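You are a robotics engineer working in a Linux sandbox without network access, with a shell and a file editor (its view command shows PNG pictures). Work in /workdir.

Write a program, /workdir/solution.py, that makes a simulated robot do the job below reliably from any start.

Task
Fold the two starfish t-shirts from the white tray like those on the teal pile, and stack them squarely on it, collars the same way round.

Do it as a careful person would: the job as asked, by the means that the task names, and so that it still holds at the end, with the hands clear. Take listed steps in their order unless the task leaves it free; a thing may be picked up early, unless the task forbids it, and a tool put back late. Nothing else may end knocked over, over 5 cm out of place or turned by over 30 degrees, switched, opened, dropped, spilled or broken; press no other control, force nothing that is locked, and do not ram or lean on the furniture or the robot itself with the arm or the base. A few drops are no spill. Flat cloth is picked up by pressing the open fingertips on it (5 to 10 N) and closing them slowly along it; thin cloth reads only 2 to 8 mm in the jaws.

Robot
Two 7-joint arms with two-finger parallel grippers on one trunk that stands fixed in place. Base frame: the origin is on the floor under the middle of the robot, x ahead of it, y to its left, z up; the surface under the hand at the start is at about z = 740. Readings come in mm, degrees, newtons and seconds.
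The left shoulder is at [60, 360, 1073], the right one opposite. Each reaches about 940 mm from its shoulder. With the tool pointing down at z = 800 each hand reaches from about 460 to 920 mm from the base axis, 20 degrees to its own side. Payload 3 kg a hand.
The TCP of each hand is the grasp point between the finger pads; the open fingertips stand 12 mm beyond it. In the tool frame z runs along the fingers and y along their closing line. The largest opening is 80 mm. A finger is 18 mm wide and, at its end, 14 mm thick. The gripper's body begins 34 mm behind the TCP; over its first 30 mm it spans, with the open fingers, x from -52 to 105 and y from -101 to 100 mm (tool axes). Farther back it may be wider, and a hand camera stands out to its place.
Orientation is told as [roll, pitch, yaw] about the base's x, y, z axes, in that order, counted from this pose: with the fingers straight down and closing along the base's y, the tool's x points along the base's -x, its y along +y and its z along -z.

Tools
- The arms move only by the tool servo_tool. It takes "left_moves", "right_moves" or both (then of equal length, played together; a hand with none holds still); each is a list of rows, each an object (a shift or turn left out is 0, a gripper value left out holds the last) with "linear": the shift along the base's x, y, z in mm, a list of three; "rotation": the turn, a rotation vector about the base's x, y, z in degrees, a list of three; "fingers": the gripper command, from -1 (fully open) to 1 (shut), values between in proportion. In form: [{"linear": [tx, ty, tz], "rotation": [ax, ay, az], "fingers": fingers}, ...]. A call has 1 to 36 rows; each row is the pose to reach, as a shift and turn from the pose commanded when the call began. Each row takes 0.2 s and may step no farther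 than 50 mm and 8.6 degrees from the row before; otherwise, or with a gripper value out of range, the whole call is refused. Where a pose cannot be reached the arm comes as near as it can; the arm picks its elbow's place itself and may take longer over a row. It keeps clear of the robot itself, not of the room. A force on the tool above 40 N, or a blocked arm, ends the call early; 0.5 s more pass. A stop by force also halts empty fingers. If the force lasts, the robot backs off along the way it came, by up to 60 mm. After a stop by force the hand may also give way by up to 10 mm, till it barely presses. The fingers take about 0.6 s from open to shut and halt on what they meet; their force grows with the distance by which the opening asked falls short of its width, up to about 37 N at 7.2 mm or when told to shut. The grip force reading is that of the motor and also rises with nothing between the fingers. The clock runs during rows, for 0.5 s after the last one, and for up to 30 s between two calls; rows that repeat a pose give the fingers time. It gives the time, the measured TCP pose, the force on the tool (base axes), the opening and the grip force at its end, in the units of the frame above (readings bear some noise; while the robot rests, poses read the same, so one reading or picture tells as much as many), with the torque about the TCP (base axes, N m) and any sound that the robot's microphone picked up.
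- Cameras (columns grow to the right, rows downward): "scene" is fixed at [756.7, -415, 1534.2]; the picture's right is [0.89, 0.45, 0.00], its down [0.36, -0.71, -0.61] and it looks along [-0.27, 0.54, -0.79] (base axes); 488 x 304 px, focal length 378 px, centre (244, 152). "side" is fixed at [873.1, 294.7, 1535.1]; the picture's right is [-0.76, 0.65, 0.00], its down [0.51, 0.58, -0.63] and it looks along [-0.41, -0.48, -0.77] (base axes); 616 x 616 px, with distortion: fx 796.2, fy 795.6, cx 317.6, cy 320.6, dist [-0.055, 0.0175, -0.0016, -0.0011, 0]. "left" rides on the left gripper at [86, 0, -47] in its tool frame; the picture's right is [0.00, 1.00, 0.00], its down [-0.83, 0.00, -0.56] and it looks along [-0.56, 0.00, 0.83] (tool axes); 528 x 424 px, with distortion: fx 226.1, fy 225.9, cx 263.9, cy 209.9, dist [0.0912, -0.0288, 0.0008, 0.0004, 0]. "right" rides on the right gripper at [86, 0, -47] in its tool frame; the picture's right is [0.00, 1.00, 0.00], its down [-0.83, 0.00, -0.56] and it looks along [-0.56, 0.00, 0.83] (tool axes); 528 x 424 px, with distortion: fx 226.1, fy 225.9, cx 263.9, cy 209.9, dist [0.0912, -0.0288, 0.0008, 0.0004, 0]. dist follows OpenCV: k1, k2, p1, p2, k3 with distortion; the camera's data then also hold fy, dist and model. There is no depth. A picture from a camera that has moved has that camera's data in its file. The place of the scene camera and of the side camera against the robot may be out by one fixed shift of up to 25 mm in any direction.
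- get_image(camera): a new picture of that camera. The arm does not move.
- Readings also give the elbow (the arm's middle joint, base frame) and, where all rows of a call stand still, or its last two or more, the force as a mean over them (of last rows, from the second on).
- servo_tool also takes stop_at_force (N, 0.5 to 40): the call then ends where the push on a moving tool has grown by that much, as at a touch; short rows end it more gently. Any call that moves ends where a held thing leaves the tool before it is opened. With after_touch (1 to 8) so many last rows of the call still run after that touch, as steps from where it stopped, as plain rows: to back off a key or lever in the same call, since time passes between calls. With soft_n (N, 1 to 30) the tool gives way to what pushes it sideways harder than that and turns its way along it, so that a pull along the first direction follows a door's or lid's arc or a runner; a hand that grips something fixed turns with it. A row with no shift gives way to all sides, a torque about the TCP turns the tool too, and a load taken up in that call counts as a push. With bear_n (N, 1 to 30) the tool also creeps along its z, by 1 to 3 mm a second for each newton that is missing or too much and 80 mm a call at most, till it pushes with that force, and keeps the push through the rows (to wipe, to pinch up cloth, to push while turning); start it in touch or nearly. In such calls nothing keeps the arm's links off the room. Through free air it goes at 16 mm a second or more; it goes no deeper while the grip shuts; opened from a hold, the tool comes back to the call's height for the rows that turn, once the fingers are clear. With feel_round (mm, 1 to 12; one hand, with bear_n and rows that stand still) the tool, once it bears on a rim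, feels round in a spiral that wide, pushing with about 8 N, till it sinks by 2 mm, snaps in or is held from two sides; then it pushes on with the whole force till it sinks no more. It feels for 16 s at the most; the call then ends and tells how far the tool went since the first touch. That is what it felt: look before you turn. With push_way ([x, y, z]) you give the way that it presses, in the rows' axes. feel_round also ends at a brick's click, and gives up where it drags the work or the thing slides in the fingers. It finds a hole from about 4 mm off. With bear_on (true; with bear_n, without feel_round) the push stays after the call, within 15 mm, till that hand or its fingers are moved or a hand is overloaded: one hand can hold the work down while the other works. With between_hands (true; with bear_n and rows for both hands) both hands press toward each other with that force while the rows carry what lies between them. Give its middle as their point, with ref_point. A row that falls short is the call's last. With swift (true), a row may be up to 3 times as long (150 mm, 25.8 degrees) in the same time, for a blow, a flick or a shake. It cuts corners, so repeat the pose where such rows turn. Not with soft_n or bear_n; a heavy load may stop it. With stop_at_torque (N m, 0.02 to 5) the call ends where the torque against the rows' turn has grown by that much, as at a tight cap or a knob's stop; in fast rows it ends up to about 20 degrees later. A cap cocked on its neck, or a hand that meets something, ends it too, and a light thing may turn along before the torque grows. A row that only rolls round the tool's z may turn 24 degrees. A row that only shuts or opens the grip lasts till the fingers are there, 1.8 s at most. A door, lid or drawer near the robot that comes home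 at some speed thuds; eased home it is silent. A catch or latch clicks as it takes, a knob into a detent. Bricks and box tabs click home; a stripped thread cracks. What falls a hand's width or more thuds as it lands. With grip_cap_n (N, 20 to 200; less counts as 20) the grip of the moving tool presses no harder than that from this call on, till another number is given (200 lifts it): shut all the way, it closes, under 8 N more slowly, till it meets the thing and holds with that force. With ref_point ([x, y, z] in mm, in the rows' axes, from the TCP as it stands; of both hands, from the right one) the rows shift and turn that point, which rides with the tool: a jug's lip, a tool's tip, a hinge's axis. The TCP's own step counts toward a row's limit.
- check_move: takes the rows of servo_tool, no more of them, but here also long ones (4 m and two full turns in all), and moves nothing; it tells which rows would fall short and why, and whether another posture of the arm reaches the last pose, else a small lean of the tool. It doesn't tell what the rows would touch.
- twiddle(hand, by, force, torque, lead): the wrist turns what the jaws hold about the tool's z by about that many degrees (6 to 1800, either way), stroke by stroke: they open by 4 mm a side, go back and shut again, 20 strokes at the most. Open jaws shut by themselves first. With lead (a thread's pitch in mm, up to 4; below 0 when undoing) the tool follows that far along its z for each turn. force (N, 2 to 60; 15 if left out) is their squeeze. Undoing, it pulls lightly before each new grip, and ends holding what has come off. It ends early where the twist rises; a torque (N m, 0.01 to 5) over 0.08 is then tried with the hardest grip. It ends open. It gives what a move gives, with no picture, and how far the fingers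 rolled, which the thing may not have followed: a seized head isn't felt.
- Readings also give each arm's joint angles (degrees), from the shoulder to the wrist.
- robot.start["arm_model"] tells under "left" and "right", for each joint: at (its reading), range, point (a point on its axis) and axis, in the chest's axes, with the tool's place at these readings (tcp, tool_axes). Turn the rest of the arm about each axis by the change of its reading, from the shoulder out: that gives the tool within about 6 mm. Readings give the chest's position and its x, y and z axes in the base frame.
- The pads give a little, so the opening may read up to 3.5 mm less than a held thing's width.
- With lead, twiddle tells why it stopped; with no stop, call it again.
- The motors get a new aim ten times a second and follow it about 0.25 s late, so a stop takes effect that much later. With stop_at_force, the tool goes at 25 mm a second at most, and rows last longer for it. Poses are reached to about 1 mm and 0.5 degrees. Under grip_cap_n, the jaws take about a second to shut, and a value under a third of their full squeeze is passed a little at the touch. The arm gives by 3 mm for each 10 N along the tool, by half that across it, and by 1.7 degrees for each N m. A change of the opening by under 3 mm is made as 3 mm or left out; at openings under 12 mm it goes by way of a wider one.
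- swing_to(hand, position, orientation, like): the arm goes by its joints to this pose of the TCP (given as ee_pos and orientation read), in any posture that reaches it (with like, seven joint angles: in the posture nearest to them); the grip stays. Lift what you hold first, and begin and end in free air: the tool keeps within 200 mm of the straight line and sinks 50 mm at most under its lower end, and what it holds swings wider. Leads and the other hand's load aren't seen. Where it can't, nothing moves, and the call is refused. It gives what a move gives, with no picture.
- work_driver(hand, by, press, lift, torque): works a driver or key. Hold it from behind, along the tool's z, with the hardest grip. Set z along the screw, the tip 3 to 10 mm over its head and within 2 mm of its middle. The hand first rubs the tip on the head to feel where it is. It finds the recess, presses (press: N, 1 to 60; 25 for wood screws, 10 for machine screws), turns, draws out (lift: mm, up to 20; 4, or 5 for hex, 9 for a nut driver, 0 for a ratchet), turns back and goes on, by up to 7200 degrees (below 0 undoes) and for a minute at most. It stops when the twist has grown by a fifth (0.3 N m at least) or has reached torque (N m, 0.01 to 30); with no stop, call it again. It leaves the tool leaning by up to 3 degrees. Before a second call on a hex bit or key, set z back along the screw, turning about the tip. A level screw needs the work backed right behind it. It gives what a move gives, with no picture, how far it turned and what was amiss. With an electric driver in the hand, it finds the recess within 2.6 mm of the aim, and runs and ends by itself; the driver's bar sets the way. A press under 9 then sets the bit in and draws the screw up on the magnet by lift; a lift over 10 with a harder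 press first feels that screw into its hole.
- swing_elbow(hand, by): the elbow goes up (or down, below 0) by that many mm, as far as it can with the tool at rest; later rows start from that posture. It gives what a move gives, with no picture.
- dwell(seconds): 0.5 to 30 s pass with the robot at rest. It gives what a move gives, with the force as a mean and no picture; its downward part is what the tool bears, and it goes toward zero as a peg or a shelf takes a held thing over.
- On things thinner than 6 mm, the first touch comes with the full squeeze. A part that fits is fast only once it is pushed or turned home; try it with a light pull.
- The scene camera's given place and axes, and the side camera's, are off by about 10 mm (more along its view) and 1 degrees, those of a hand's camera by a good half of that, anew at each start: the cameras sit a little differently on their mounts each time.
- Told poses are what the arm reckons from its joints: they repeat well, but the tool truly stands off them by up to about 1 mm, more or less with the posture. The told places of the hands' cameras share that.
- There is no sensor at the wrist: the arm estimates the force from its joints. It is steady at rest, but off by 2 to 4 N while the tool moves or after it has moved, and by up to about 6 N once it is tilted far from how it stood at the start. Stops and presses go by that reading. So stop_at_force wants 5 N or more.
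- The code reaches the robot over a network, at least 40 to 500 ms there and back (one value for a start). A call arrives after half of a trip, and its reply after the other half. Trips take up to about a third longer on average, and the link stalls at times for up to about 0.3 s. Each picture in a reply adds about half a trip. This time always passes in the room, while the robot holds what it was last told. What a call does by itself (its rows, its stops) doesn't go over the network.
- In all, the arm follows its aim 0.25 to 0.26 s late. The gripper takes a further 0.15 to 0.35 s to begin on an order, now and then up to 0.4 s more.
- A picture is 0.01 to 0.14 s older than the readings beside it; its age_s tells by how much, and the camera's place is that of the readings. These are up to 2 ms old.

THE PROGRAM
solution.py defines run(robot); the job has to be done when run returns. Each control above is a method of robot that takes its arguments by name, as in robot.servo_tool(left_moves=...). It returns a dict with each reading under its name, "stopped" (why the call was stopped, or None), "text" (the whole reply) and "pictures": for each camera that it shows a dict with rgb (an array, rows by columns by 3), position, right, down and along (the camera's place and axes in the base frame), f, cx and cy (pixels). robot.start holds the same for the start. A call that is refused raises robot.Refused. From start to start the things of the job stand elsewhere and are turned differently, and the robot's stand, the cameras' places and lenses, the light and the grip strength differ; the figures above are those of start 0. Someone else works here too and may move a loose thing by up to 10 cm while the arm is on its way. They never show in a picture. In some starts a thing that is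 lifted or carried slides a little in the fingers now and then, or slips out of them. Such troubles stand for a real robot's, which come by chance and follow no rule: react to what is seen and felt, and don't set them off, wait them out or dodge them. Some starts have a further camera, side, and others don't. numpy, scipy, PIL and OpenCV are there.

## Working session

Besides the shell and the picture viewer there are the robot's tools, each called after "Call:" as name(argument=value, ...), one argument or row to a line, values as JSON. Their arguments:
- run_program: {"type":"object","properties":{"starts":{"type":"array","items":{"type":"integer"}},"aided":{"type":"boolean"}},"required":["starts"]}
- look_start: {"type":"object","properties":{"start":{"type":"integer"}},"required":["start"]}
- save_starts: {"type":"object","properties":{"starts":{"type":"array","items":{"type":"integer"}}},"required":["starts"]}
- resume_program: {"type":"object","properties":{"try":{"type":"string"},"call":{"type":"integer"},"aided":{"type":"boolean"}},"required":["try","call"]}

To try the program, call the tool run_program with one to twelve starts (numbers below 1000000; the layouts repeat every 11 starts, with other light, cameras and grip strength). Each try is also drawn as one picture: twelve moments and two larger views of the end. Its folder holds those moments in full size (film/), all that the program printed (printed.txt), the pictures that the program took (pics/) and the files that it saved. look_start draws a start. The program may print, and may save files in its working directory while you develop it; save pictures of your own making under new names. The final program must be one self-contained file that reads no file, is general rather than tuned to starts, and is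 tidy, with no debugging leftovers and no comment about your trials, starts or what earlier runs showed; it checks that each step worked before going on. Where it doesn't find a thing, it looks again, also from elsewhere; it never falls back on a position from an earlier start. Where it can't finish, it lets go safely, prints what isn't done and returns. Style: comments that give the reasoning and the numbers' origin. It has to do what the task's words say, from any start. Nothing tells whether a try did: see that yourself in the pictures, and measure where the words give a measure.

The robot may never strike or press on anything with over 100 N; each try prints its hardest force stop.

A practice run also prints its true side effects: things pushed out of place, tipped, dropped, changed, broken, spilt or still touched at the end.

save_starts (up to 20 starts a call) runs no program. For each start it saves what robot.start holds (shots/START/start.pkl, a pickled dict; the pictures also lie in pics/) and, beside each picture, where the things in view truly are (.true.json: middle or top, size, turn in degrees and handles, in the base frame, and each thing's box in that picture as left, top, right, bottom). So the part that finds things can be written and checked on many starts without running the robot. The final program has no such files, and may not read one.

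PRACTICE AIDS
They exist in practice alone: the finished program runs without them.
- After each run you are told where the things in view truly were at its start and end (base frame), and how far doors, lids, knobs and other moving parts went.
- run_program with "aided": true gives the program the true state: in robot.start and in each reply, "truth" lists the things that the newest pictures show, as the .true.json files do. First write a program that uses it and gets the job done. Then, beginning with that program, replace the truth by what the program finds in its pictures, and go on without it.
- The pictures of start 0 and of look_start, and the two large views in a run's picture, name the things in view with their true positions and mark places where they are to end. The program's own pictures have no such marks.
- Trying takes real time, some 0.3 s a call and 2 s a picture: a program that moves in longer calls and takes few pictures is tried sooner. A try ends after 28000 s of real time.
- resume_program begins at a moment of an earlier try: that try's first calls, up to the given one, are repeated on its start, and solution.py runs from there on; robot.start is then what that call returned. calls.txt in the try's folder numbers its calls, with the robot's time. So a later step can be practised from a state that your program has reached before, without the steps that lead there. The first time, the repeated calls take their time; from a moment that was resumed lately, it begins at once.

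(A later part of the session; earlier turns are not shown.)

View /workdir/tmp/a.png

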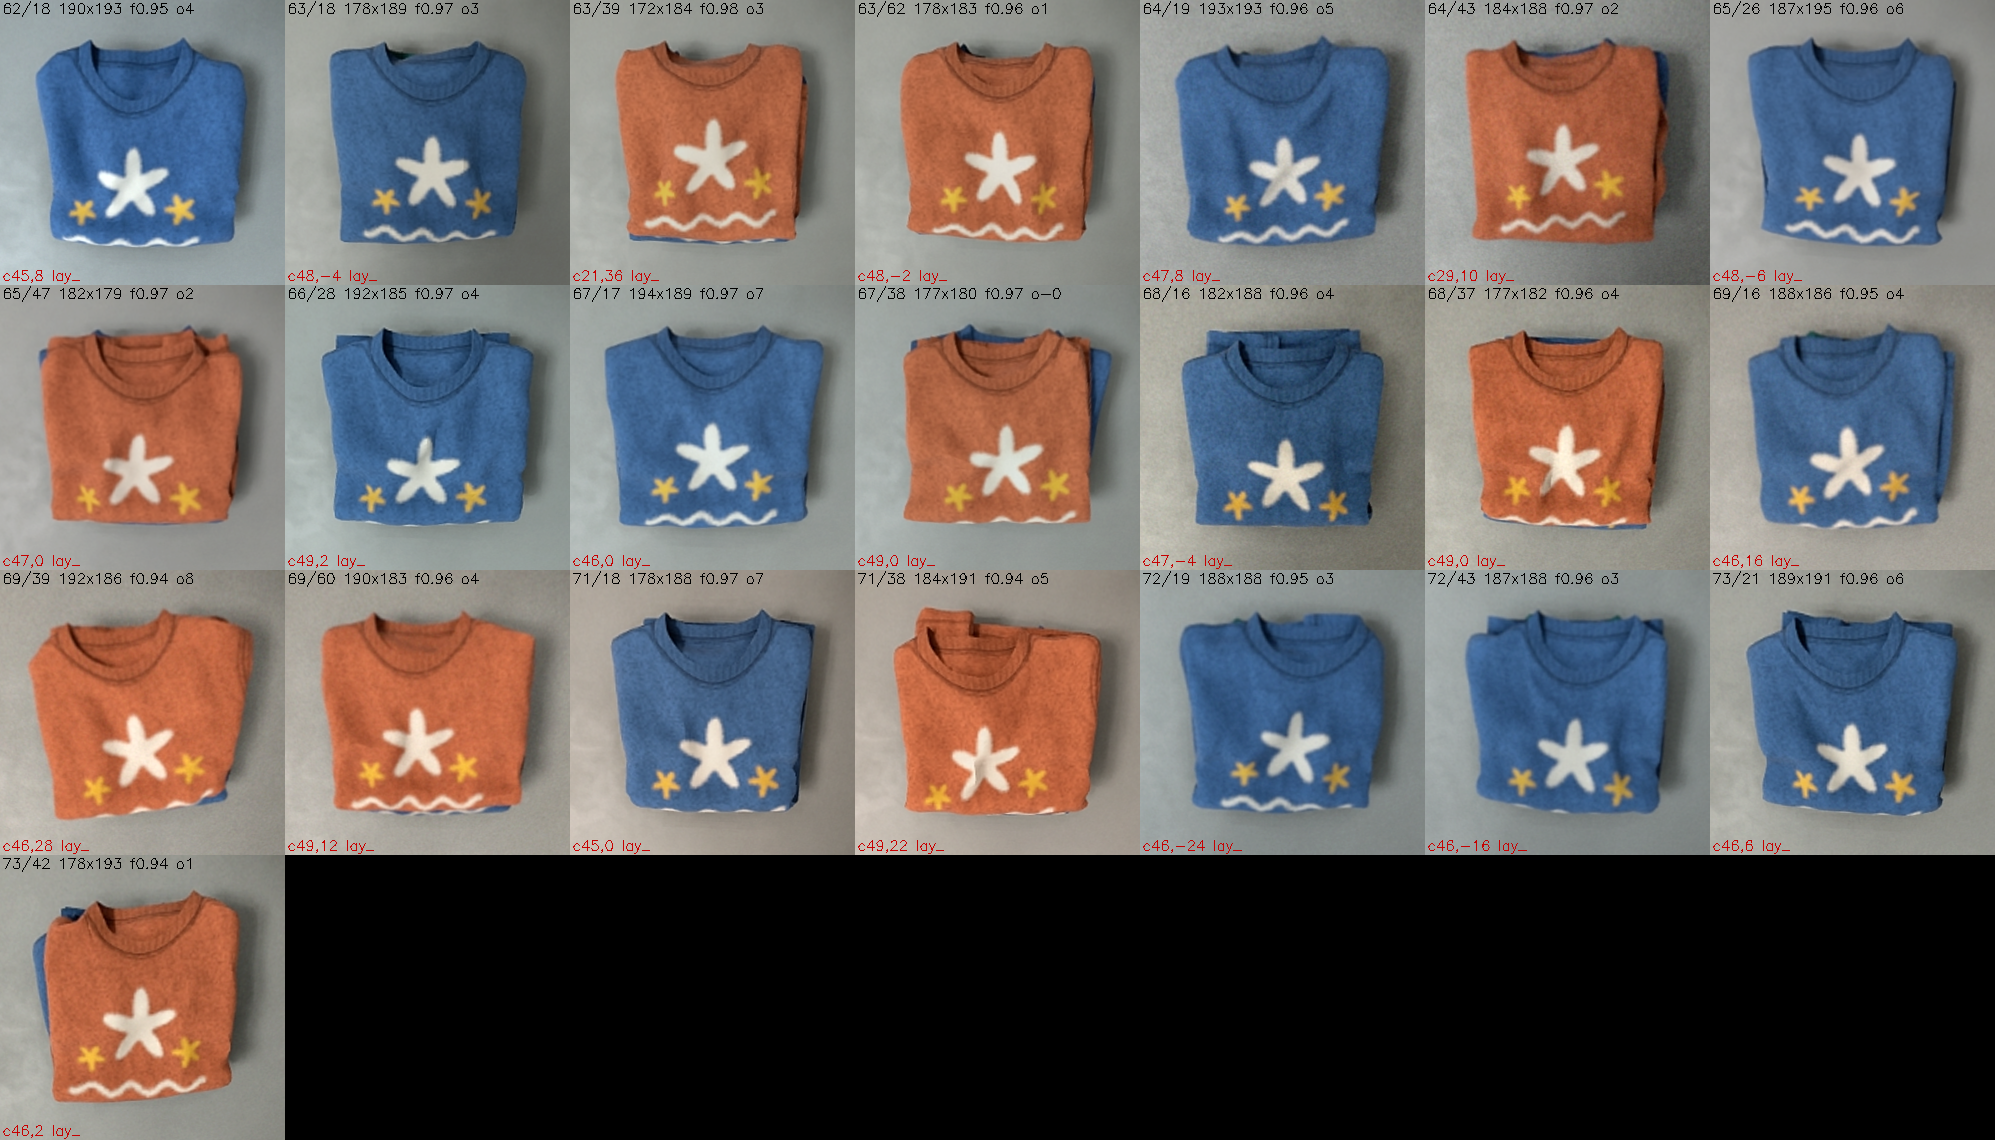

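```bash
cd /workdir; for s in 63 66 69 64; do echo "== $s"; grep -v "CAN\|stops so far: ., the hardest at 4. N'\]\|T blue\|T orange" runs/034_start$s/log.txt | sed 's/|l \[4[01][0-9], [12][0-9][0-9], 97[0-9]\][^|]*//' | grep -B9 -A14 "^Setback: stopped in row.*force" | cut -c1-190 | grep -v ">> \['stops so far: ., the hardest at 4. N', 'stopped"; done
```

```text
== 63
  VIEW 63 orange area=32 at [ 433. -375.] cut=False open=0.28 top=833.0
  PACKET at [ 432. -374.] ang=2.7 180x183 fill=0.955 over=0 printed=True collar 0.048 -2 star 1
464 run/slide_pile               n= 5 t=1177.2 dt=3.0 real=2 |r [434, -254, 930] F=[2, -1, 1] g=79.9 J=[0, -9, 24, 150, -26, 50, -49]
  T teal [437.0, -374.0, 770.0] -90.0
  T teal [437.0, -374.0, 750.0] -88.0
  VIEW 64 orange area=26 at [ 432. -360.] cut=True open=0.28 top=833.0
466 run/slide_pile               n= 4 t=1180.6 dt=3.4 real=3 |r [435, -254, 757] F=[0, -1, 2] g=79.9 J=[1, 23, 17, 144, -59, 36, -19]
467 run/slide_pile               n=25 t=1185.0 dt=4.4 real=66 |r [430, -617, 758] F=[2, -1, 2] g=79.9 J=[-27, 26, -9, 140, -85, 17, -40]
Setback: stopped in row 17 (right hand): the force on the tool passed its limit at 40 N (the readings are from after the stop); the commanded pose is now the measured one
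468 run/let_go                   n= 1 t=1187.5 dt=2.5 real=4 |r [430, -617, 758] F=[1, -1, 2] g=40.0 J=[-27, 26, -9, 140, -85, 17, -40]
469 let_go/lift                  n= 4 t=1189.3 dt=1.8 real=12 |r [429, -616, 930] F=[2, -2, 1] g=40.0 J=[-28, -5, -4, 151, -47, 30, -80]
470 find_packet/find             n= 5 t=1191.3 dt=2.0 real=4 |r [500, -376, 1054] F=[0, -1, 3] g=79.9 J=[-14, -4, 13, 123, 0, 83, -2]
  VIEW 65 orange area=14 at [ 441. -664.] cut=True open=0.29 top=834.0
472 find_packet/find             n= 3 t=1194.4 dt=3.1 real=3 |r [504, -664, 1053] F=[0, -2, 2] g=79.9 J=[-28, 11, -3, 105, -10, 84, -28]
  T teal [434.0, -720.0, 770.0] -96.0
  T teal [433.0, -720.0, 750.0] -94.0
  VIEW 66 orange area=32 at [ 431. -722.] cut=False open=0.29 top=834.0
  PACKET at [ 430. -721.] ang=-3.1 179x186 fill=0.964 over=1 printed=True collar 0.049 -2 star -2
474 run/slide_pile               n= 5 t=1198.1 dt=3.7 real=2 |r [443, -604, 930] F=[2, -2, 0] g=79.9 J=[-28, -4, -2, 149, -46, 33, -76]
  T teal [434.0, -720.0, 770.0] -96.0
  T teal [433.0, -720.0, 750.0] -94.0
  VIEW 67 orange area=26 at [ 431. -709.] cut=True open=0.29 top=834.0
476 run/slide_pile               n= 4 t=1200.7 dt=2.6 real=2 |r [445, -602, 757] F=[1, -1, 2] g=79.9 J=[-28, 26, -4, 139, -81, 21, -39]
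== 66
  VIEW 29 blue area=34 at [ 446. -377.] cut=False open=0.29 top=813.0
  PACKET at [ 445. -377.] ang=2.0 190x185 fill=0.974 over=5 printed=True collar 0.048 2 star 3
237 fold_and_stack/slide_pile    n= 5 t=529.8 dt=2.2 real=2 |r [444, -254, 930] F=[1, -2, -1] g=79.4 J=[-8, -8, 31, 149, -26, 50, -50]
  T teal [449.0, -373.0, 770.0] -87.0
  T teal [452.0, -374.0, 750.0] -88.0
  VIEW 30 blue area=30 at [ 445. -362.] cut=True open=0.29 top=813.0
239 fold_and_stack/slide_pile    n= 4 t=531.8 dt=2.0 real=3 |r [446, -256, 758] F=[1, -3, 0] g=79.4 J=[-8, 25, 25, 142, -63, 40, -18]
240 fold_and_stack/slide_pile    n=13 t=535.0 dt=3.2 real=39 |r [452, -531, 758] F=[2, -1, 0] g=79.4 J=[-29, 24, 5, 142, -83, 25, -34]
Setback: stopped in row 13 (right hand): the force on the tool passed its limit at 40 N (the readings are from after the stop); the commanded pose is now the measured one
241 run/let_go                   n= 1 t=536.2 dt=1.2 real=4 |r [452, -531, 758] F=[2, -1, 0] g=39.6 J=[-29, 24, 5, 143, -83, 25, -34]
242 let_go/lift                  n= 4 t=537.7 dt=1.5 real=10 |r [451, -530, 930] F=[2, -2, 0] g=39.6 J=[-29, -8, 10, 153, -42, 34, -74]
243 find_packet/find             n= 5 t=539.4 dt=1.7 real=2 |r [512, -376, 1032] F=[0, 0, 1] g=79.4 J=[-20, -1, 18, 123, 0, 80, -2]
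  T teal [458.0, -633.0, 770.0] -92.0
  T teal [459.0, -634.0, 750.0] -92.0
  VIEW 31 blue area=31 at [ 458. -622.] cut=True open=0.29 top=812.0
245 find_packet/find             n= 3 t=541.8 dt=2.4 real=3 |r [521, -620, 1031] F=[2, -2, 1] g=79.4 J=[-31, 11, 5, 108, -10, 81, -22]
  T teal [458.0, -633.0, 770.0] -92.0
  T teal [459.0, -634.0, 750.0] -92.0
  VIEW 32 blue area=35 at [ 454. -638.] cut=False open=0.29 top=812.0
  PACKET at [ 453. -639.] ang=-2.2 190x188 fill=0.975 over=4 printed=True collar 0.048 2 star 5
247 fold_and_stack/slide_pile    n= 5 t=544.7 dt=2.9 real=2 |r [461, -520, 929] F=[0, -2, -2] g=79.4 J=[-27, -6, 10, 151, -42, 36, -70]
  T teal [458.0, -633.0, 770.0] -92.0
  T teal [459.0, -634.0, 750.0] -92.0
== 69
  VIEW 17 blue area=33 at [ 442. -376.] cut=False open=0.29 top=813.0
  PACKET at [ 442. -376.] ang=2.6 189x187 fill=0.951 over=4 printed=True collar 0.047 16 star 6
131 fold_and_stack/slide_pile    n= 5 t=285.7 dt=2.3 real=3 |r [442, -253, 930] F=[2, -2, -2] g=79.8 J=[-5, -8, 28, 149, -26, 50, -50]
  T teal [448.0, -373.0, 770.0] -88.0
  T teal [450.0, -375.0, 750.0] -88.0
  VIEW 18 blue area=30 at [ 443. -365.] cut=True open=0.29 top=813.0
133 fold_and_stack/slide_pile    n= 4 t=287.5 dt=1.8 real=3 |r [442, -254, 758] F=[-1, -1, 0] g=79.8 J=[-6, 25, 24, 143, -62, 39, -18]
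134 fold_and_stack/slide_pile    n=13 t=289.5 dt=2.0 real=21 |r [447, -369, 757] F=[1, -1, -1] g=79.8 J=[-14, 22, 14, 147, -72, 32, -23]
Setback: stopped in row 7 (right hand): the force on the tool passed its limit at 40 N (the readings are from after the stop); the commanded pose is now the measured one
135 run/let_go                   n= 1 t=290.8 dt=1.3 real=7 |r [447, -369, 757] F=[1, 0, 0] g=39.6 J=[-14, 22, 14, 147, -72, 32, -23]
136 let_go/lift                  n= 4 t=292.2 dt=1.4 real=14 |r [447, -369, 930] F=[0, -1, -1] g=39.6 J=[-14, -12, 20, 155, -31, 42, -60]
137 find_packet/find             n= 5 t=293.9 dt=1.7 real=2 |r [509, -374, 1032] F=[-2, -1, -2] g=79.8 J=[-18, -1, 17, 123, 0, 80, -2]
  T teal [451.0, -471.0, 770.0] -91.0
  T teal [453.0, -472.0, 750.0] -91.0
  VIEW 19 blue area=34 at [ 447. -473.] cut=False open=0.29 top=811.0
  PACKET at [ 447. -472.] ang=0.0 188x188 fill=0.956 over=4 printed=True collar 0.045 10 star 1
139 fold_and_stack/slide_pile    n= 5 t=296.0 dt=2.1 real=2 |r [452, -350, 930] F=[0, -1, 0] g=79.8 J=[-11, -10, 20, 154, -31, 44, -57]
  T teal [451.0, -471.0, 770.0] -91.0
  T teal [453.0, -472.0, 750.0] -91.0
  VIEW 20 blue area=30 at [ 446. -461.] cut=True open=0.29 top=811.0
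141 fold_and_stack/slide_pile    n= 4 t=297.9 dt=1.9 real=2 |r [453, -350, 759] F=[0, -1, -1] g=79.8 J=[-13, 23, 17, 145, -67, 35, -23]
142 fold_and_stack/slide_pile    n=13 t=301.1 dt=3.2 real=43 |r [450, -568, 756] F=[0, 1, 1] g=79.8 J=[-28, 25, -1, 140, -85, 21, -37]
143 fold_and_stack/slide_pile    n= 5 t=302.8 dt=1.7 real=6 |r [450, -541, 929] F=[1, 0, -2] g=79.8 J=[-27, -8, 6, 153, -44, 33, -74]
--
  VIEW 61 orange area=33 at [ 442. -379.] cut=False open=0.3 top=832.0
  PACKET at [ 442. -380.] ang=2.7 191x182 fill=0.966 over=4 printed=True collar 0.049 12 star 8
422 run/slide_pile               n= 5 t=901.1 dt=2.0 real=2 |r [435, -258, 929] F=[0, -1, -1] g=80.1 J=[-19, -11, 43, 151, -22, 48, -54]
  T teal [442.0, -378.0, 770.0] -89.0
  T teal [441.0, -375.0, 750.0] -88.0
  VIEW 62 orange area=28 at [ 441. -360.] cut=True open=0.3 top=832.0
424 run/slide_pile               n= 4 t=902.9 dt=1.8 real=4 |r [434, -258, 758] F=[0, -1, 0] g=80.1 J=[-16, 26, 33, 144, -67, 42, -16]
425 run/slide_pile               n=30 t=906.5 dt=3.6 real=73 |r [458, -506, 757] F=[0, 1, -2] g=80.1 J=[-35, 24, 14, 143, -92, 26, -34]
Setback: stopped in row 15 (right hand): the force on the tool passed its limit at 40 N (the readings are from after the stop); the commanded pose is now the measured one
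426 run/let_go                   n= 1 t=907.7 dt=1.2 real=13 |r [458, -505, 757] F=[0, 1, -2] g=39.9 J=[-35, 24, 14, 143, -92, 26, -34]
427 let_go/lift                  n= 4 t=909.1 dt=1.4 real=19 |r [458, -505, 930] F=[0, -1, 0] g=39.9 J=[-34, -10, 18, 155, -42, 29, -80]
428 find_packet/find             n= 6 t=911.1 dt=2.0 real=11 |r [503, -378, 1053] F=[-1, 0, -1] g=80.1 J=[-28, -4, 25, 123, 0, 83, -3]
  T teal [485.0, -606.0, 770.0] -83.0
  T teal [483.0, -602.0, 750.0] -82.0
  VIEW 63 orange area=36 at [ 487. -604.] cut=True open=0.31 top=832.0
430 find_packet/find             n= 3 t=913.5 dt=2.4 real=2 |r [549, -605, 1053] F=[2, -1, -2] g=80.1 J=[-40, 14, 18, 102, -12, 86, -18]
  T teal [485.0, -606.0, 770.0] -83.0
  T teal [483.0, -602.0, 750.0] -82.0
  VIEW 64 orange area=34 at [ 485. -606.] cut=False open=0.31 top=832.0
  PACKET at [ 485. -606.] ang=8.0 194x184 fill=0.955 over=4 printed=True collar 0.049 10 star 9
432 run/slide_pile               n= 5 t=916.5 dt=3.0 real=3 |r [467, -486, 930] F=[2, -2, 1] g=80.1 J=[-36, -9, 23, 154, -40, 31, -77]
  T teal [485.0, -606.0, 770.0] -83.0
  T teal [483.0, -602.0, 750.0] -82.0
== 64
279 find_packet/find             n= 4 t=591.2 dt=1.7 real=8 |r [520, -460, 1021] F=[-2, -1, 1] g=38.4 J=[-120, 28, 111, 136, -30, 59, -49]
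280 SWING t=595.2 dt=4.0 [520, -460, 1020] [-11, -9, -1, 137, 0, 52, -72] None
281 find_packet/find             n= 4 t=597.4 dt=2.2 real=3 |r [497, -122, 990] F=[-2, 0, -1] g=79.7 J=[5, 9, 21, 118, 7, 74, 23]
  VIEW 36 orange area=35 at [ 429. -120.] cut=False open=0.3 top=779.0
  PACKET at [ 425. -119.] ang=-179.7 180x204 fill=0.945 over=-1 printed=True collar 0.049 10 star 2
283 fold_and_stack/turn_round    n= 5 t=600.2 dt=2.8 real=4 |r [517, -117, 855] F=[0, 1, 0] g=43.5 J=[0, 22, 26, 126, -6, 46, -59]
284 _pi/pinch                    n= 2 t=601.2 dt=1.0 real=4 |r [517, -119, 776] F=[-2, 0, 0] g=43.5 J=[3, 32, 23, 124, -12, 37, -57]
285 _pi/pinch                    n= 7 t=604.1 dt=2.9 real=29 |r [512, -119, 756] F=[-2, -1, 2] g=5.0 J=[4, 35, 21, 125, -13, 34, -56]
Setback: stopped in row 7 (right hand): the force on the tool passed its limit at 42 N (the readings are from after the stop); the commanded pose is now the measured one
286 run/let_go                   n= 1 t=605.6 dt=1.5 real=12 |r [510, -118, 759] F=[-10, -1, 13] g=38.6 J=[4, 34, 21, 125, -13, 34, -56]
287 let_go/lift                  n= 4 t=607.1 dt=1.5 real=6 |r [512, -119, 926] F=[-1, 1, 0] g=40.0 J=[-3, 12, 30, 126, -1, 54, -63]
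288 find_packet/find             n= 5 t=608.8 dt=1.7 real=2 |r [490, -119, 991] F=[-1, -1, -2] g=79.9 J=[4, 8, 23, 119, 7, 73, 24]
  VIEW 37 orange area=34 at [ 429. -119.] cut=False open=0.29 top=776.0
  PACKET at [ 426. -118.] ang=-179.3 176x202 fill=0.964 over=0 printed=True collar 0.049 8 star 3
290 fold_and_stack/turn_round    n= 5 t=610.8 dt=2.0 real=2 |r [517, -116, 854] F=[-1, 1, 1] g=44.0 J=[-2, 22, 28, 125, -7, 46, -60]
291 _pi/pinch                    n= 2 t=611.8 dt=1.0 real=1 |r [517, -118, 775] F=[0, 1, 0] g=44.0 J=[2, 33, 23, 124, -13, 37, -56]
292 _pi/pinch                    n= 7 t=615.0 dt=3.2 real=24 |r [513, -118, 756] F=[0, 0, 6] g=4.1 J=[3, 35, 22, 124, -15, 34, -54]
293 fold_and_stack/turn_round    n=32 t=622.0 dt=7.0 real=69 |r [438, -178, 761] F=[0, -1, 0] g=3.6 J=[19, 27, 19, 148, 65, -13, 39]
294 turn_round/put_down          n= 1 t=623.2 dt=1.2 real=13 |r [438, -178, 761] F=[0, -1, 1] g=45.4 J=[19, 27, 19, 148, 65, -13, 39]
295 turn_round/put_down          n= 4 t=625.4 dt=2.2 real=11 |r [408, -188, 881] F=[-2, 0, 0] g=45.4 J=[-25, 19, 64, 139, 132, -28, -32]
296 find_packet/find             n= 7 t=627.2 dt=1.8 real=2 |r [441, -266, 924] F=[-1, 0, 0] g=45.4 J=[-30, 12, 49, 131, 164, -33, -117]
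297 SWING t=631.8 dt=4.6 [520, -460, 1020] [-15, -9, 2, 137, 0, 52, -72] None
298 find_packet/find             n= 4 t=633.2 dt=1.4 real=2 |r [582, -149, 990] F=[0, -1, 0] g=79.9 J=[7, 20, 14, 102, 3, 80, 21]
```

```bash
cd /workdir; grep -A3 "FLAT True" runs/034_start70/log.txt | head -5; grep -B7 -m1 "Setback: the pile was moved" runs/034_start6[246]/log.txt | grep -v "  T " | cut -c1-250 | sed 's/|l \[4[01][0-9], [12][0-9][0-9], 97[0-9]\][^|]*//'
```

```text
  FLAT True ov=0.965 s=0.970 at [ 563. -120.] ang=-1 [5, 9, 7, 3, 7, 7] [5, 2]
  BODY False [ 363. -118.] -0.6 [[-133, -135, -138, -142, -187, -217, -164], [151, 145, 142, 140, 193, 219, 152]] top 376
Setback: a side isn't folded straight
 84 run/let_go                   n= 1 t=194.2 dt=2.8 real=2 |l [411, 210, 975] F=[0, 0, 1] g=39.7 J=[25, -21, -2, 156, -1, 44, -21] |r [573, -120, 1144] F=[0, 0, 1] g=40.0 J=[6, 16, 19, 86, 4, 99, 25]
--
runs/034_start62/log.txt-251 fold_and_stack/slide_pile    n= 4 t=512.7 dt=2.6 real=2 |r [519, -539, 1020] F=[1, 1, -2] g=79.9 J=[34, -10, -55, 133, -10, 53, -74]
runs/034_start62/log.txt-252 SWING t=515.1 dt=2.4 [520, -538, 1020] [-19, -6, -2, 133, 0, 52, -81] None
runs/034_start62/log.txt-253 fold_and_stack/slide_pile    n= 3 t=516.3 dt=1.2 real=2 |r [454, -790, 931] F=[2, -1, -1] g=79.9 J=[-42, 27, -12, 100, 21, 75, -153]
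runs/034_start62/log.txt-  VIEW 35 blue area=51 at [569. -31.] cut=False open=0.29 top=813.0
runs/034_start62/log.txt:Setback: the pile was moved while the hand was on its way
--
runs/034_start64/log.txt-446 SWING t=959.0 dt=3.0 [520, -460, 1021] [-11, -10, -1, 138, 0, 52, -72] None
runs/034_start64/log.txt-447 fold_and_stack/slide_pile    n= 4 t=961.2 dt=2.2 real=2 |r [449, -788, 930] F=[-1, -1, 0] g=79.5 J=[-35, 27, -20, 103, 26, 74, -152]
runs/034_start64/log.txt-     >> ['stops so far: 1, the hardest at 42 N']
runs/034_start64/log.txt-  VIEW 61 blue area=40 at [573.  87.] cut=False open=0.32 top=808.0
runs/034_start64/log.txt:Setback: the pile was moved while the hand was on its way
--
runs/034_start66/log.txt-403 SWING t=893.1 dt=2.4 [521, -540, 1020] [-20, -6, -2, 133, 0, 52, -81] None
runs/034_start66/log.txt-404 fold_and_stack/slide_pile    n= 3 t=894.5 dt=1.4 real=2 |r [425, -801, 930] F=[2, -1, 1] g=79.9 J=[-43, 24, -14, 105, 23, 72, -149]
runs/034_start66/log.txt-     >> ['stops so far: 1, the hardest at 40 N']
runs/034_start66/log.txt-  VIEW 52 blue area=41 at [564. -16.] cut=False open=0.29 top=812.0
runs/034_start66/log.txt:Setback: the pile was moved while the hand was on its way
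```

```bash
cd /workdir; wc -l src/*.py; cat dev/build.sh; cat src/p0.py src/p1.py
```

```text
   69 src/p0.py
  222 src/p1.py
  140 src/p2.py
  249 src/p3.py
  570 src/p4.py
 1250 total
#!/bin/bash
cd /workdir; cat src/p0.py src/p1.py src/p2.py src/p3.py src/p4.py "$@" > solution.py; python3 -m py_compile solution.py && wc -l solution.py
"""Fold the two starfish T-shirts and stack them on the teal pile.

Plan: the tray stands where both arms reach, so it is slid aside and put back last.
Each shirt is shaken out, laid face down by its shoulders, folded at both sides and
then collar over hem, and turned so that its collar points the way of the pile's.
A folded shirt keeps its shape only when it hangs from two hands, and only the right
arm reaches the pile, so the pile is pushed to where both do, and back at the end.
Everything is found with the right hand's camera, whose place is known best.

Lengths are in mm and angles in degrees, in the base frame.
"""
from contextlib import suppress

import cv2
import numpy as np
from scipy import ndimage
from scipy.interpolate import CubicHermiteSpline
from scipy.optimize import minimize
from scipy.spatial.distance import cdist
from scipy.spatial.transform import Rotation

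TABLE = 740.0
HANDS = ("left", "right")


class Setback(Exception):
    """A step didn't work; looking again and redoing it may help."""


class Stuck(Exception):
    """Redoing the step won't help."""


def unit(v):
    v = np.asarray(v, float)
    return v / max(np.linalg.norm(v), 1e-9)


def way(angle):
    """The level unit vector with this heading."""
    return np.array([np.cos(np.radians(angle)), np.sin(np.radians(angle))])


def heading(v):
    return float(np.degrees(np.arctan2(v[1], v[0])))


def wrap(angle, period=360.0):
    return (angle + period / 2) % period - period / 2


def distance(a, b):
    return float(np.linalg.norm(np.asarray(a, float) - b))


class Frame:
    """A frame on the table: coordinates are (across, to the left; along, the heading)."""

    def __init__(self, origin, angle, scale=1.0):
        self.origin, self.angle, self.scale = np.array(origin, float), wrap(angle), scale
        self.left, self.along = way(angle + 90), way(angle)

    def world(self, points):
        return self.origin + self.scale * np.asarray(points, float) @ np.array([self.left, self.along])

    def local(self, points):
        return (np.asarray(points, float) - self.origin) @ np.array([self.left, self.along]).T / self.scale


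# ---------------------------------------------------------------- seeing

CELL = 2.0  # mm per cell of a top view: about one pixel of a hand camera 450 mm up
CORNER, EXTENT = np.array([200.0, -1400.0]), np.array([840.0, 1900.0])  # both tables
TRAY_SIZE, TRAY_RIM = np.array([185.0, 356.0]), TABLE + 45  # between the middles of its walls
PACKET_SIZE = np.array([180.0, 198.0])  # width and length of the folded shirts on the pile


def project(picture, points):
    """Pixels of base-frame points (OpenCV's lens model); far outside if not in view."""
    x, y, depth = np.moveaxis((points - picture["position"]) @ picture["axes"].T, -1, 0)
    x, y = x / np.maximum(depth, 1e-3), y / np.maximum(depth, 1e-3)
    k1, k2, p1, p2, k3 = picture.get("dist", np.zeros(5))
    r2 = np.minimum(x * x + y * y, 2.6)  # beyond the picture's corners the polynomial turns back
    gain = 1 + k1 * r2 + k2 * r2 ** 2 + k3 * r2 ** 3
    u = x * gain + 2 * p1 * x * y + p2 * (r2 + 2 * x * x)
    v = y * gain + p1 * (r2 + 2 * y * y) + 2 * p2 * x * y
    pixels = [picture["f"] * u + picture["cx"], picture.get("fy", picture["f"]) * v + picture["cy"]]
    return np.clip(np.stack(pixels, -1), -1e4, 1e4).astype(np.float32)


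def disc(radius):
    size = 2 * round(radius / CELL) + 1
    return cv2.getStructuringElement(cv2.MORPH_ELLIPSE, (size, size))


def sample(top_view, points):
    """A map's values at points of the table."""
    cells = (np.asarray(points, float) - CORNER) / CELL
    return ndimage.map_coordinates(top_view, cells.reshape(-1, 2).T, order=1, mode="nearest").reshape(cells.shape[:-1])


def thin_lines(brightness):
    """By what fraction each cell is brighter than its surroundings, whatever the light."""
    light = np.log(brightness)
    return cv2.GaussianBlur(light, (0, 0), 0.8) - cv2.GaussianBlur(light, (0, 0), 3)


class TopView:
    """A picture redrawn as a map of the level plane at one height, with the table as white."""

    def __init__(self, picture, height):
        x, y = np.meshgrid(*[np.arange(c, c + e, CELL) for c, e in zip(CORNER, EXTENT)], indexing="ij")
        self.y = y
        pixels = project(picture, np.stack([x, y, np.full_like(x, height)], -1))
        rows, columns = picture["rgb"].shape[:2]
        self.seen = ((pixels > 2) & (pixels < [columns - 3, rows - 3])).all(-1)
        # The offset keeps the colour ratios of dark, grainy pixels near grey.
        rgb = cv2.remap(picture["rgb"], pixels, None, cv2.INTER_LINEAR).astype(np.float32) + 4
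        grey = self.seen & (rgb.max(-1) < 1.25 * rgb.min(-1)) & (rgb.min(-1) > 50)
        self.rgb = rgb / (np.median(rgb[grey], axis=0) if grey.any() else 128.0)

    def mask(self, colour):
        """Each threshold lies about midway between the thing's ratio and its nearest rival's."""
        r, g, b = np.moveaxis(self.rgb, -1, 0)
        return self.seen & {
            "blue": (b > 1.45 * r) & (b > 1.2 * g) & (b > 0.2),
            "orange": (r > 1.6 * g) & (r > 2 * b) & (r > 0.3),
            "teal": (g > 1.4 * r) & (g > 0.92 * b) & (g > 0.2),
            "wood": (r > 1.25 * b) & (r < 1.45 * g) & (r > 0.6),
        }[colour]

    def patch(self, colour, y_max, convex=False):
        """The largest patch of this colour to the right of y_max, or None.

        A folded shirt is taken as convex, since its print reaches to its very edge.
        """
        dyed = self.mask(colour) & (self.y < y_max)
        whole = cv2.morphologyEx(ndimage.median_filter(dyed.astype(np.uint8), 3), cv2.MORPH_CLOSE, disc(6))
        labels, count = ndimage.label(ndimage.binary_fill_holes(whole))
        sizes = np.bincount(labels.ravel(), minlength=2)[1:]
        if sizes.max() * CELL ** 2 < 4000:  # a fifth of a crumpled shirt
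            return None
        mask = (labels == 1 + sizes.argmax()).astype(np.uint8)
        if convex:
            cv2.fillConvexPoly(mask, cv2.convexHull(cv2.findNonZero(mask)), 1)
        inner, mask = cv2.erode(mask, disc(12 if convex else 4)) > 0, mask > 0
        # Unlike table that shows through a hole, the white and yellow print is bright in green.
        printed = inner & ~dyed & (self.rgb[..., 1] > 1.4 * np.median(self.rgb[..., 1][mask]))
        return Patch(self, mask, printed)

    def table_edge(self):
        """The y at which the grey table ends and the wooden one begins, or None."""
        band = slice(*((np.array([400, 750]) - CORNER[0]) / CELL).astype(int))
        wooden = np.flatnonzero(self.mask("wood")[band].mean(0) > 0.5)
        return self.y[0, wooden[0]] - 15 if len(wooden) > 10 else None  # a 15 mm gap parts them

    def tray(self, y_max):
        """The tray's frame or None, from its rim: a thin bright line in a view of the rim's height."""
        ridge = np.clip(thin_lines(self.rgb.min(-1)), 0, 0.1)
        cloth = cv2.dilate((self.mask("blue") | self.mask("orange")).astype(np.uint8), disc(8)) > 0
        ridge *= ndimage.binary_erosion(self.seen, iterations=8) & (self.y < y_max) & ~cloth & ~self.mask("wood")
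        corners = np.array([(1, 1), (-1, 1), (-1, -1), (1, -1), (1, 1)]) * TRAY_SIZE / 2
        rim = np.array([np.linspace(a, b, 60)[5:-5] for a, b in zip(corners, corners[1:])])
        coarse = cv2.resize(cv2.dilate(ridge, disc(2)), None, fx=0.5, fy=0.5, interpolation=cv2.INTER_AREA)
        guesses = []
        for angle in range(-90, 90, 2):
            stencil = np.zeros((111, 111), np.float32)
            i, j = np.rint(Frame((0, 0), angle).world(rim) / (2 * CELL) + 55).astype(int).reshape(-1, 2).T
            np.add.at(stencil, (i, j), 1)
            score = cv2.filter2D(coarse, -1, stencil, borderType=cv2.BORDER_CONSTANT)
            cell = np.array(np.unravel_index(score.argmax(), score.shape))
            guesses.append((score.max(), *(CORNER + (2 * cell + 0.5) * CELL), angle))
        smooth = cv2.GaussianBlur(ridge, (0, 0), 1)

        def sides(x):
            return sample(smooth, Frame(x[:2], x[2], x[3] / 100).world(rim)).mean(-1)

        x, y, angle = max(guesses)[1:]
        fits = [climb(lambda x: sides(x).sum(), (*Frame((x, y), angle).world((0, along)), angle, percent), (3, 3, 1, 1))
                for along in (-7, 0, 7) for percent in (98, 102)]
        best = max(fits, key=lambda x: sides(x).sum())
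        if np.sort(sides(best))[1] < 0.02:  # any long edge scores on one side; only the tray does on three
            return None
        return Frame(best[:2], wrap(best[2] + 45, 180) - 45, best[3] / 100)  # it is only ever turned to the right


def climb(score, start, steps):
    """The nearest maximum of a score."""
    start = np.array(start, float)
    simplex = np.vstack([start, start + np.diag(steps)])
    options = dict(initial_simplex=simplex, xatol=0.3, fatol=1e-3, maxfev=300)
    return minimize(lambda x: -score(x), start, method="Nelder-Mead", options=options).x


class Patch:
    """A garment's silhouette on the table."""

    def __init__(self, view, mask, printed):
        self.view = view
        self.cut_off = (ndimage.binary_dilation(mask, iterations=2) & ~view.seen).any()
        self.points = CORNER + CELL * np.argwhere(mask)
        self.print_points = CORNER + CELL * np.argwhere(printed)
        self.middle = self.points.mean(0)
        self.area = len(self.points) * CELL ** 2
        inside, outside = (cv2.distanceTransform(m.astype(np.uint8), cv2.DIST_L2, 5) for m in (mask, ~mask))
        self._depth = CELL * np.where(mask, inside - 0.5, 0.5 - outside)

    def depth(self, points):
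        """How far inside the outline points lie; negative outside."""
        return sample(self._depth, points)

    def inset(self, point, depth):
        """The point that lies so deep inside and nearest to the given one."""
        deep = self.points[np.abs(self.depth(self.points) - depth) < CELL]
        if len(deep) == 0:
            return self.middle
        return deep[np.linalg.norm(deep - point, axis=1).argmin()]

    def tip(self, direction, around=None):
        """A pinch at the end that sticks out farthest this way: its place and its way inward."""
        points = self.points
        if around is not None:
            points = points[np.linalg.norm(points - self.inset(around, 10), axis=1) < 50]
        reach = points @ direction
        end = points[reach > reach.max() - 5].mean(0)
        near = self.points[np.linalg.norm(self.points - end, axis=1) < 50]
        inward = unit(near.mean(0) - end)
        return self.inset(end + 18 * inward, 13), inward

    def sides(self, frame, places):
        """The right and the left side, across this frame, at each of these places along it."""
        x, y = frame.local(self.points).T
        bands = [x[np.abs(y - place) < 5] for place in places]
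        return np.array([(band.min(), band.max()) if len(band) else (0, 0) for band in bands])

    def ends(self, frame, places):
        """The near and the far end, along this frame, at each of these places across it."""
        return -self.sides(Frame(frame.origin, frame.angle + 90), places)[:, ::-1]

    def midline(self, frame, places):
        """The frame, moved to the line midway between the two sides: they need not be parallel."""
        slope, offset = np.polyfit(places, self.sides(frame, places).mean(1), 1)
        return Frame(frame.world((offset, 0)), frame.angle + np.degrees(np.arctan(slope)))


class Packet:
    """A folded shirt, print up. Its frame is at its middle and heads toward the collar."""

    def __init__(self, patch):
        # The starfish lies toward the folded edge, which tells the collar's end of the box.
        self.printed = len(patch.print_points) * CELL ** 2 > 1000
        toward_collar = heading(patch.middle - patch.print_points.mean(0)) if self.printed else 0.0
        box_angle = cv2.minAreaRect(patch.points.astype(np.float32))[2]
        frame = Frame(patch.middle, toward_collar + wrap(box_angle - toward_collar, 90))
        cuts = np.linspace(*np.percentile(frame.local(patch.points)[:, 1], [12, 75]), 9)
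        frame = patch.midline(frame, cuts)
        x, y = frame.local(patch.points).T
        fold = np.median(patch.ends(frame, np.linspace(-0.3, 0.3, 7) * np.ptp(x))[:, 0])
        collar = np.percentile(y, 99.7)
        self.frame = Frame(frame.world((0, (fold + collar) / 2)), frame.angle)
        self.width, self.length = np.median(np.ptp(patch.sides(frame, cuts), axis=1)) + CELL, collar - fold + CELL
        self.fill = patch.area / (self.width * self.length)
        self.overhang = np.abs(x).max() - self.width / 2
        self.patch = patch

    def is_neat(self, short_by=0):
        """The task allows 25 mm in size and 15 mm sticking out; some of that is kept for the camera."""
        wider, longer = (self.width, self.length) - PACKET_SIZE
        return (self.fill > 0.915 and self.overhang < 13 and abs(wider) < 21 and -21 - short_by < longer < 21
                and self.printed and abs(self.frame.local(self.patch.print_points)[:, 0].mean()) < 19)

    def collar(self):
        """How clearly the collar's seam shows, a dark half ellipse that hangs from the end, and how far to the left."""
        dark = np.clip(-thin_lines(self.patch.view.rgb.sum(-1)), -0.03, 0.05)  # lest a crease's shadow outweigh it
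        seam = np.array([way(angle) for angle in np.linspace(-162, -18, 41)])
        places = np.array([(x, self.length / 2 + y) for x in range(-44, 45, 2) for y in range(-26, 9, 2)])
        scores = np.max([sample(dark, self.frame.world(places[:, None] + Frame((0, 0), skew).world(seam * (half, 58))[:, ::-1])).mean(-1)
                         for skew in range(-16, 17, 4) for half in (47, 52, 57)], axis=0)
        return scores.max(), places[scores.argmax(), 0]

    def shows_collar(self):
        """In the middle. An open collar scores 0.035 to 0.05; one that is turned back, less or at the side."""
        clearness, aside = self.collar()
        return clearness > 0.032 and abs(aside) < 24

    def offset(self, pile):
        """How far its edges are, at worst, from those of the pile."""
        corners = np.array([(1, 1), (-1, 1), (-1, -1), (1, -1)]) / 2
        return np.abs(pile.local(self.frame.world(corners * (self.width, self.length))) - corners * PACKET_SIZE).max()
```

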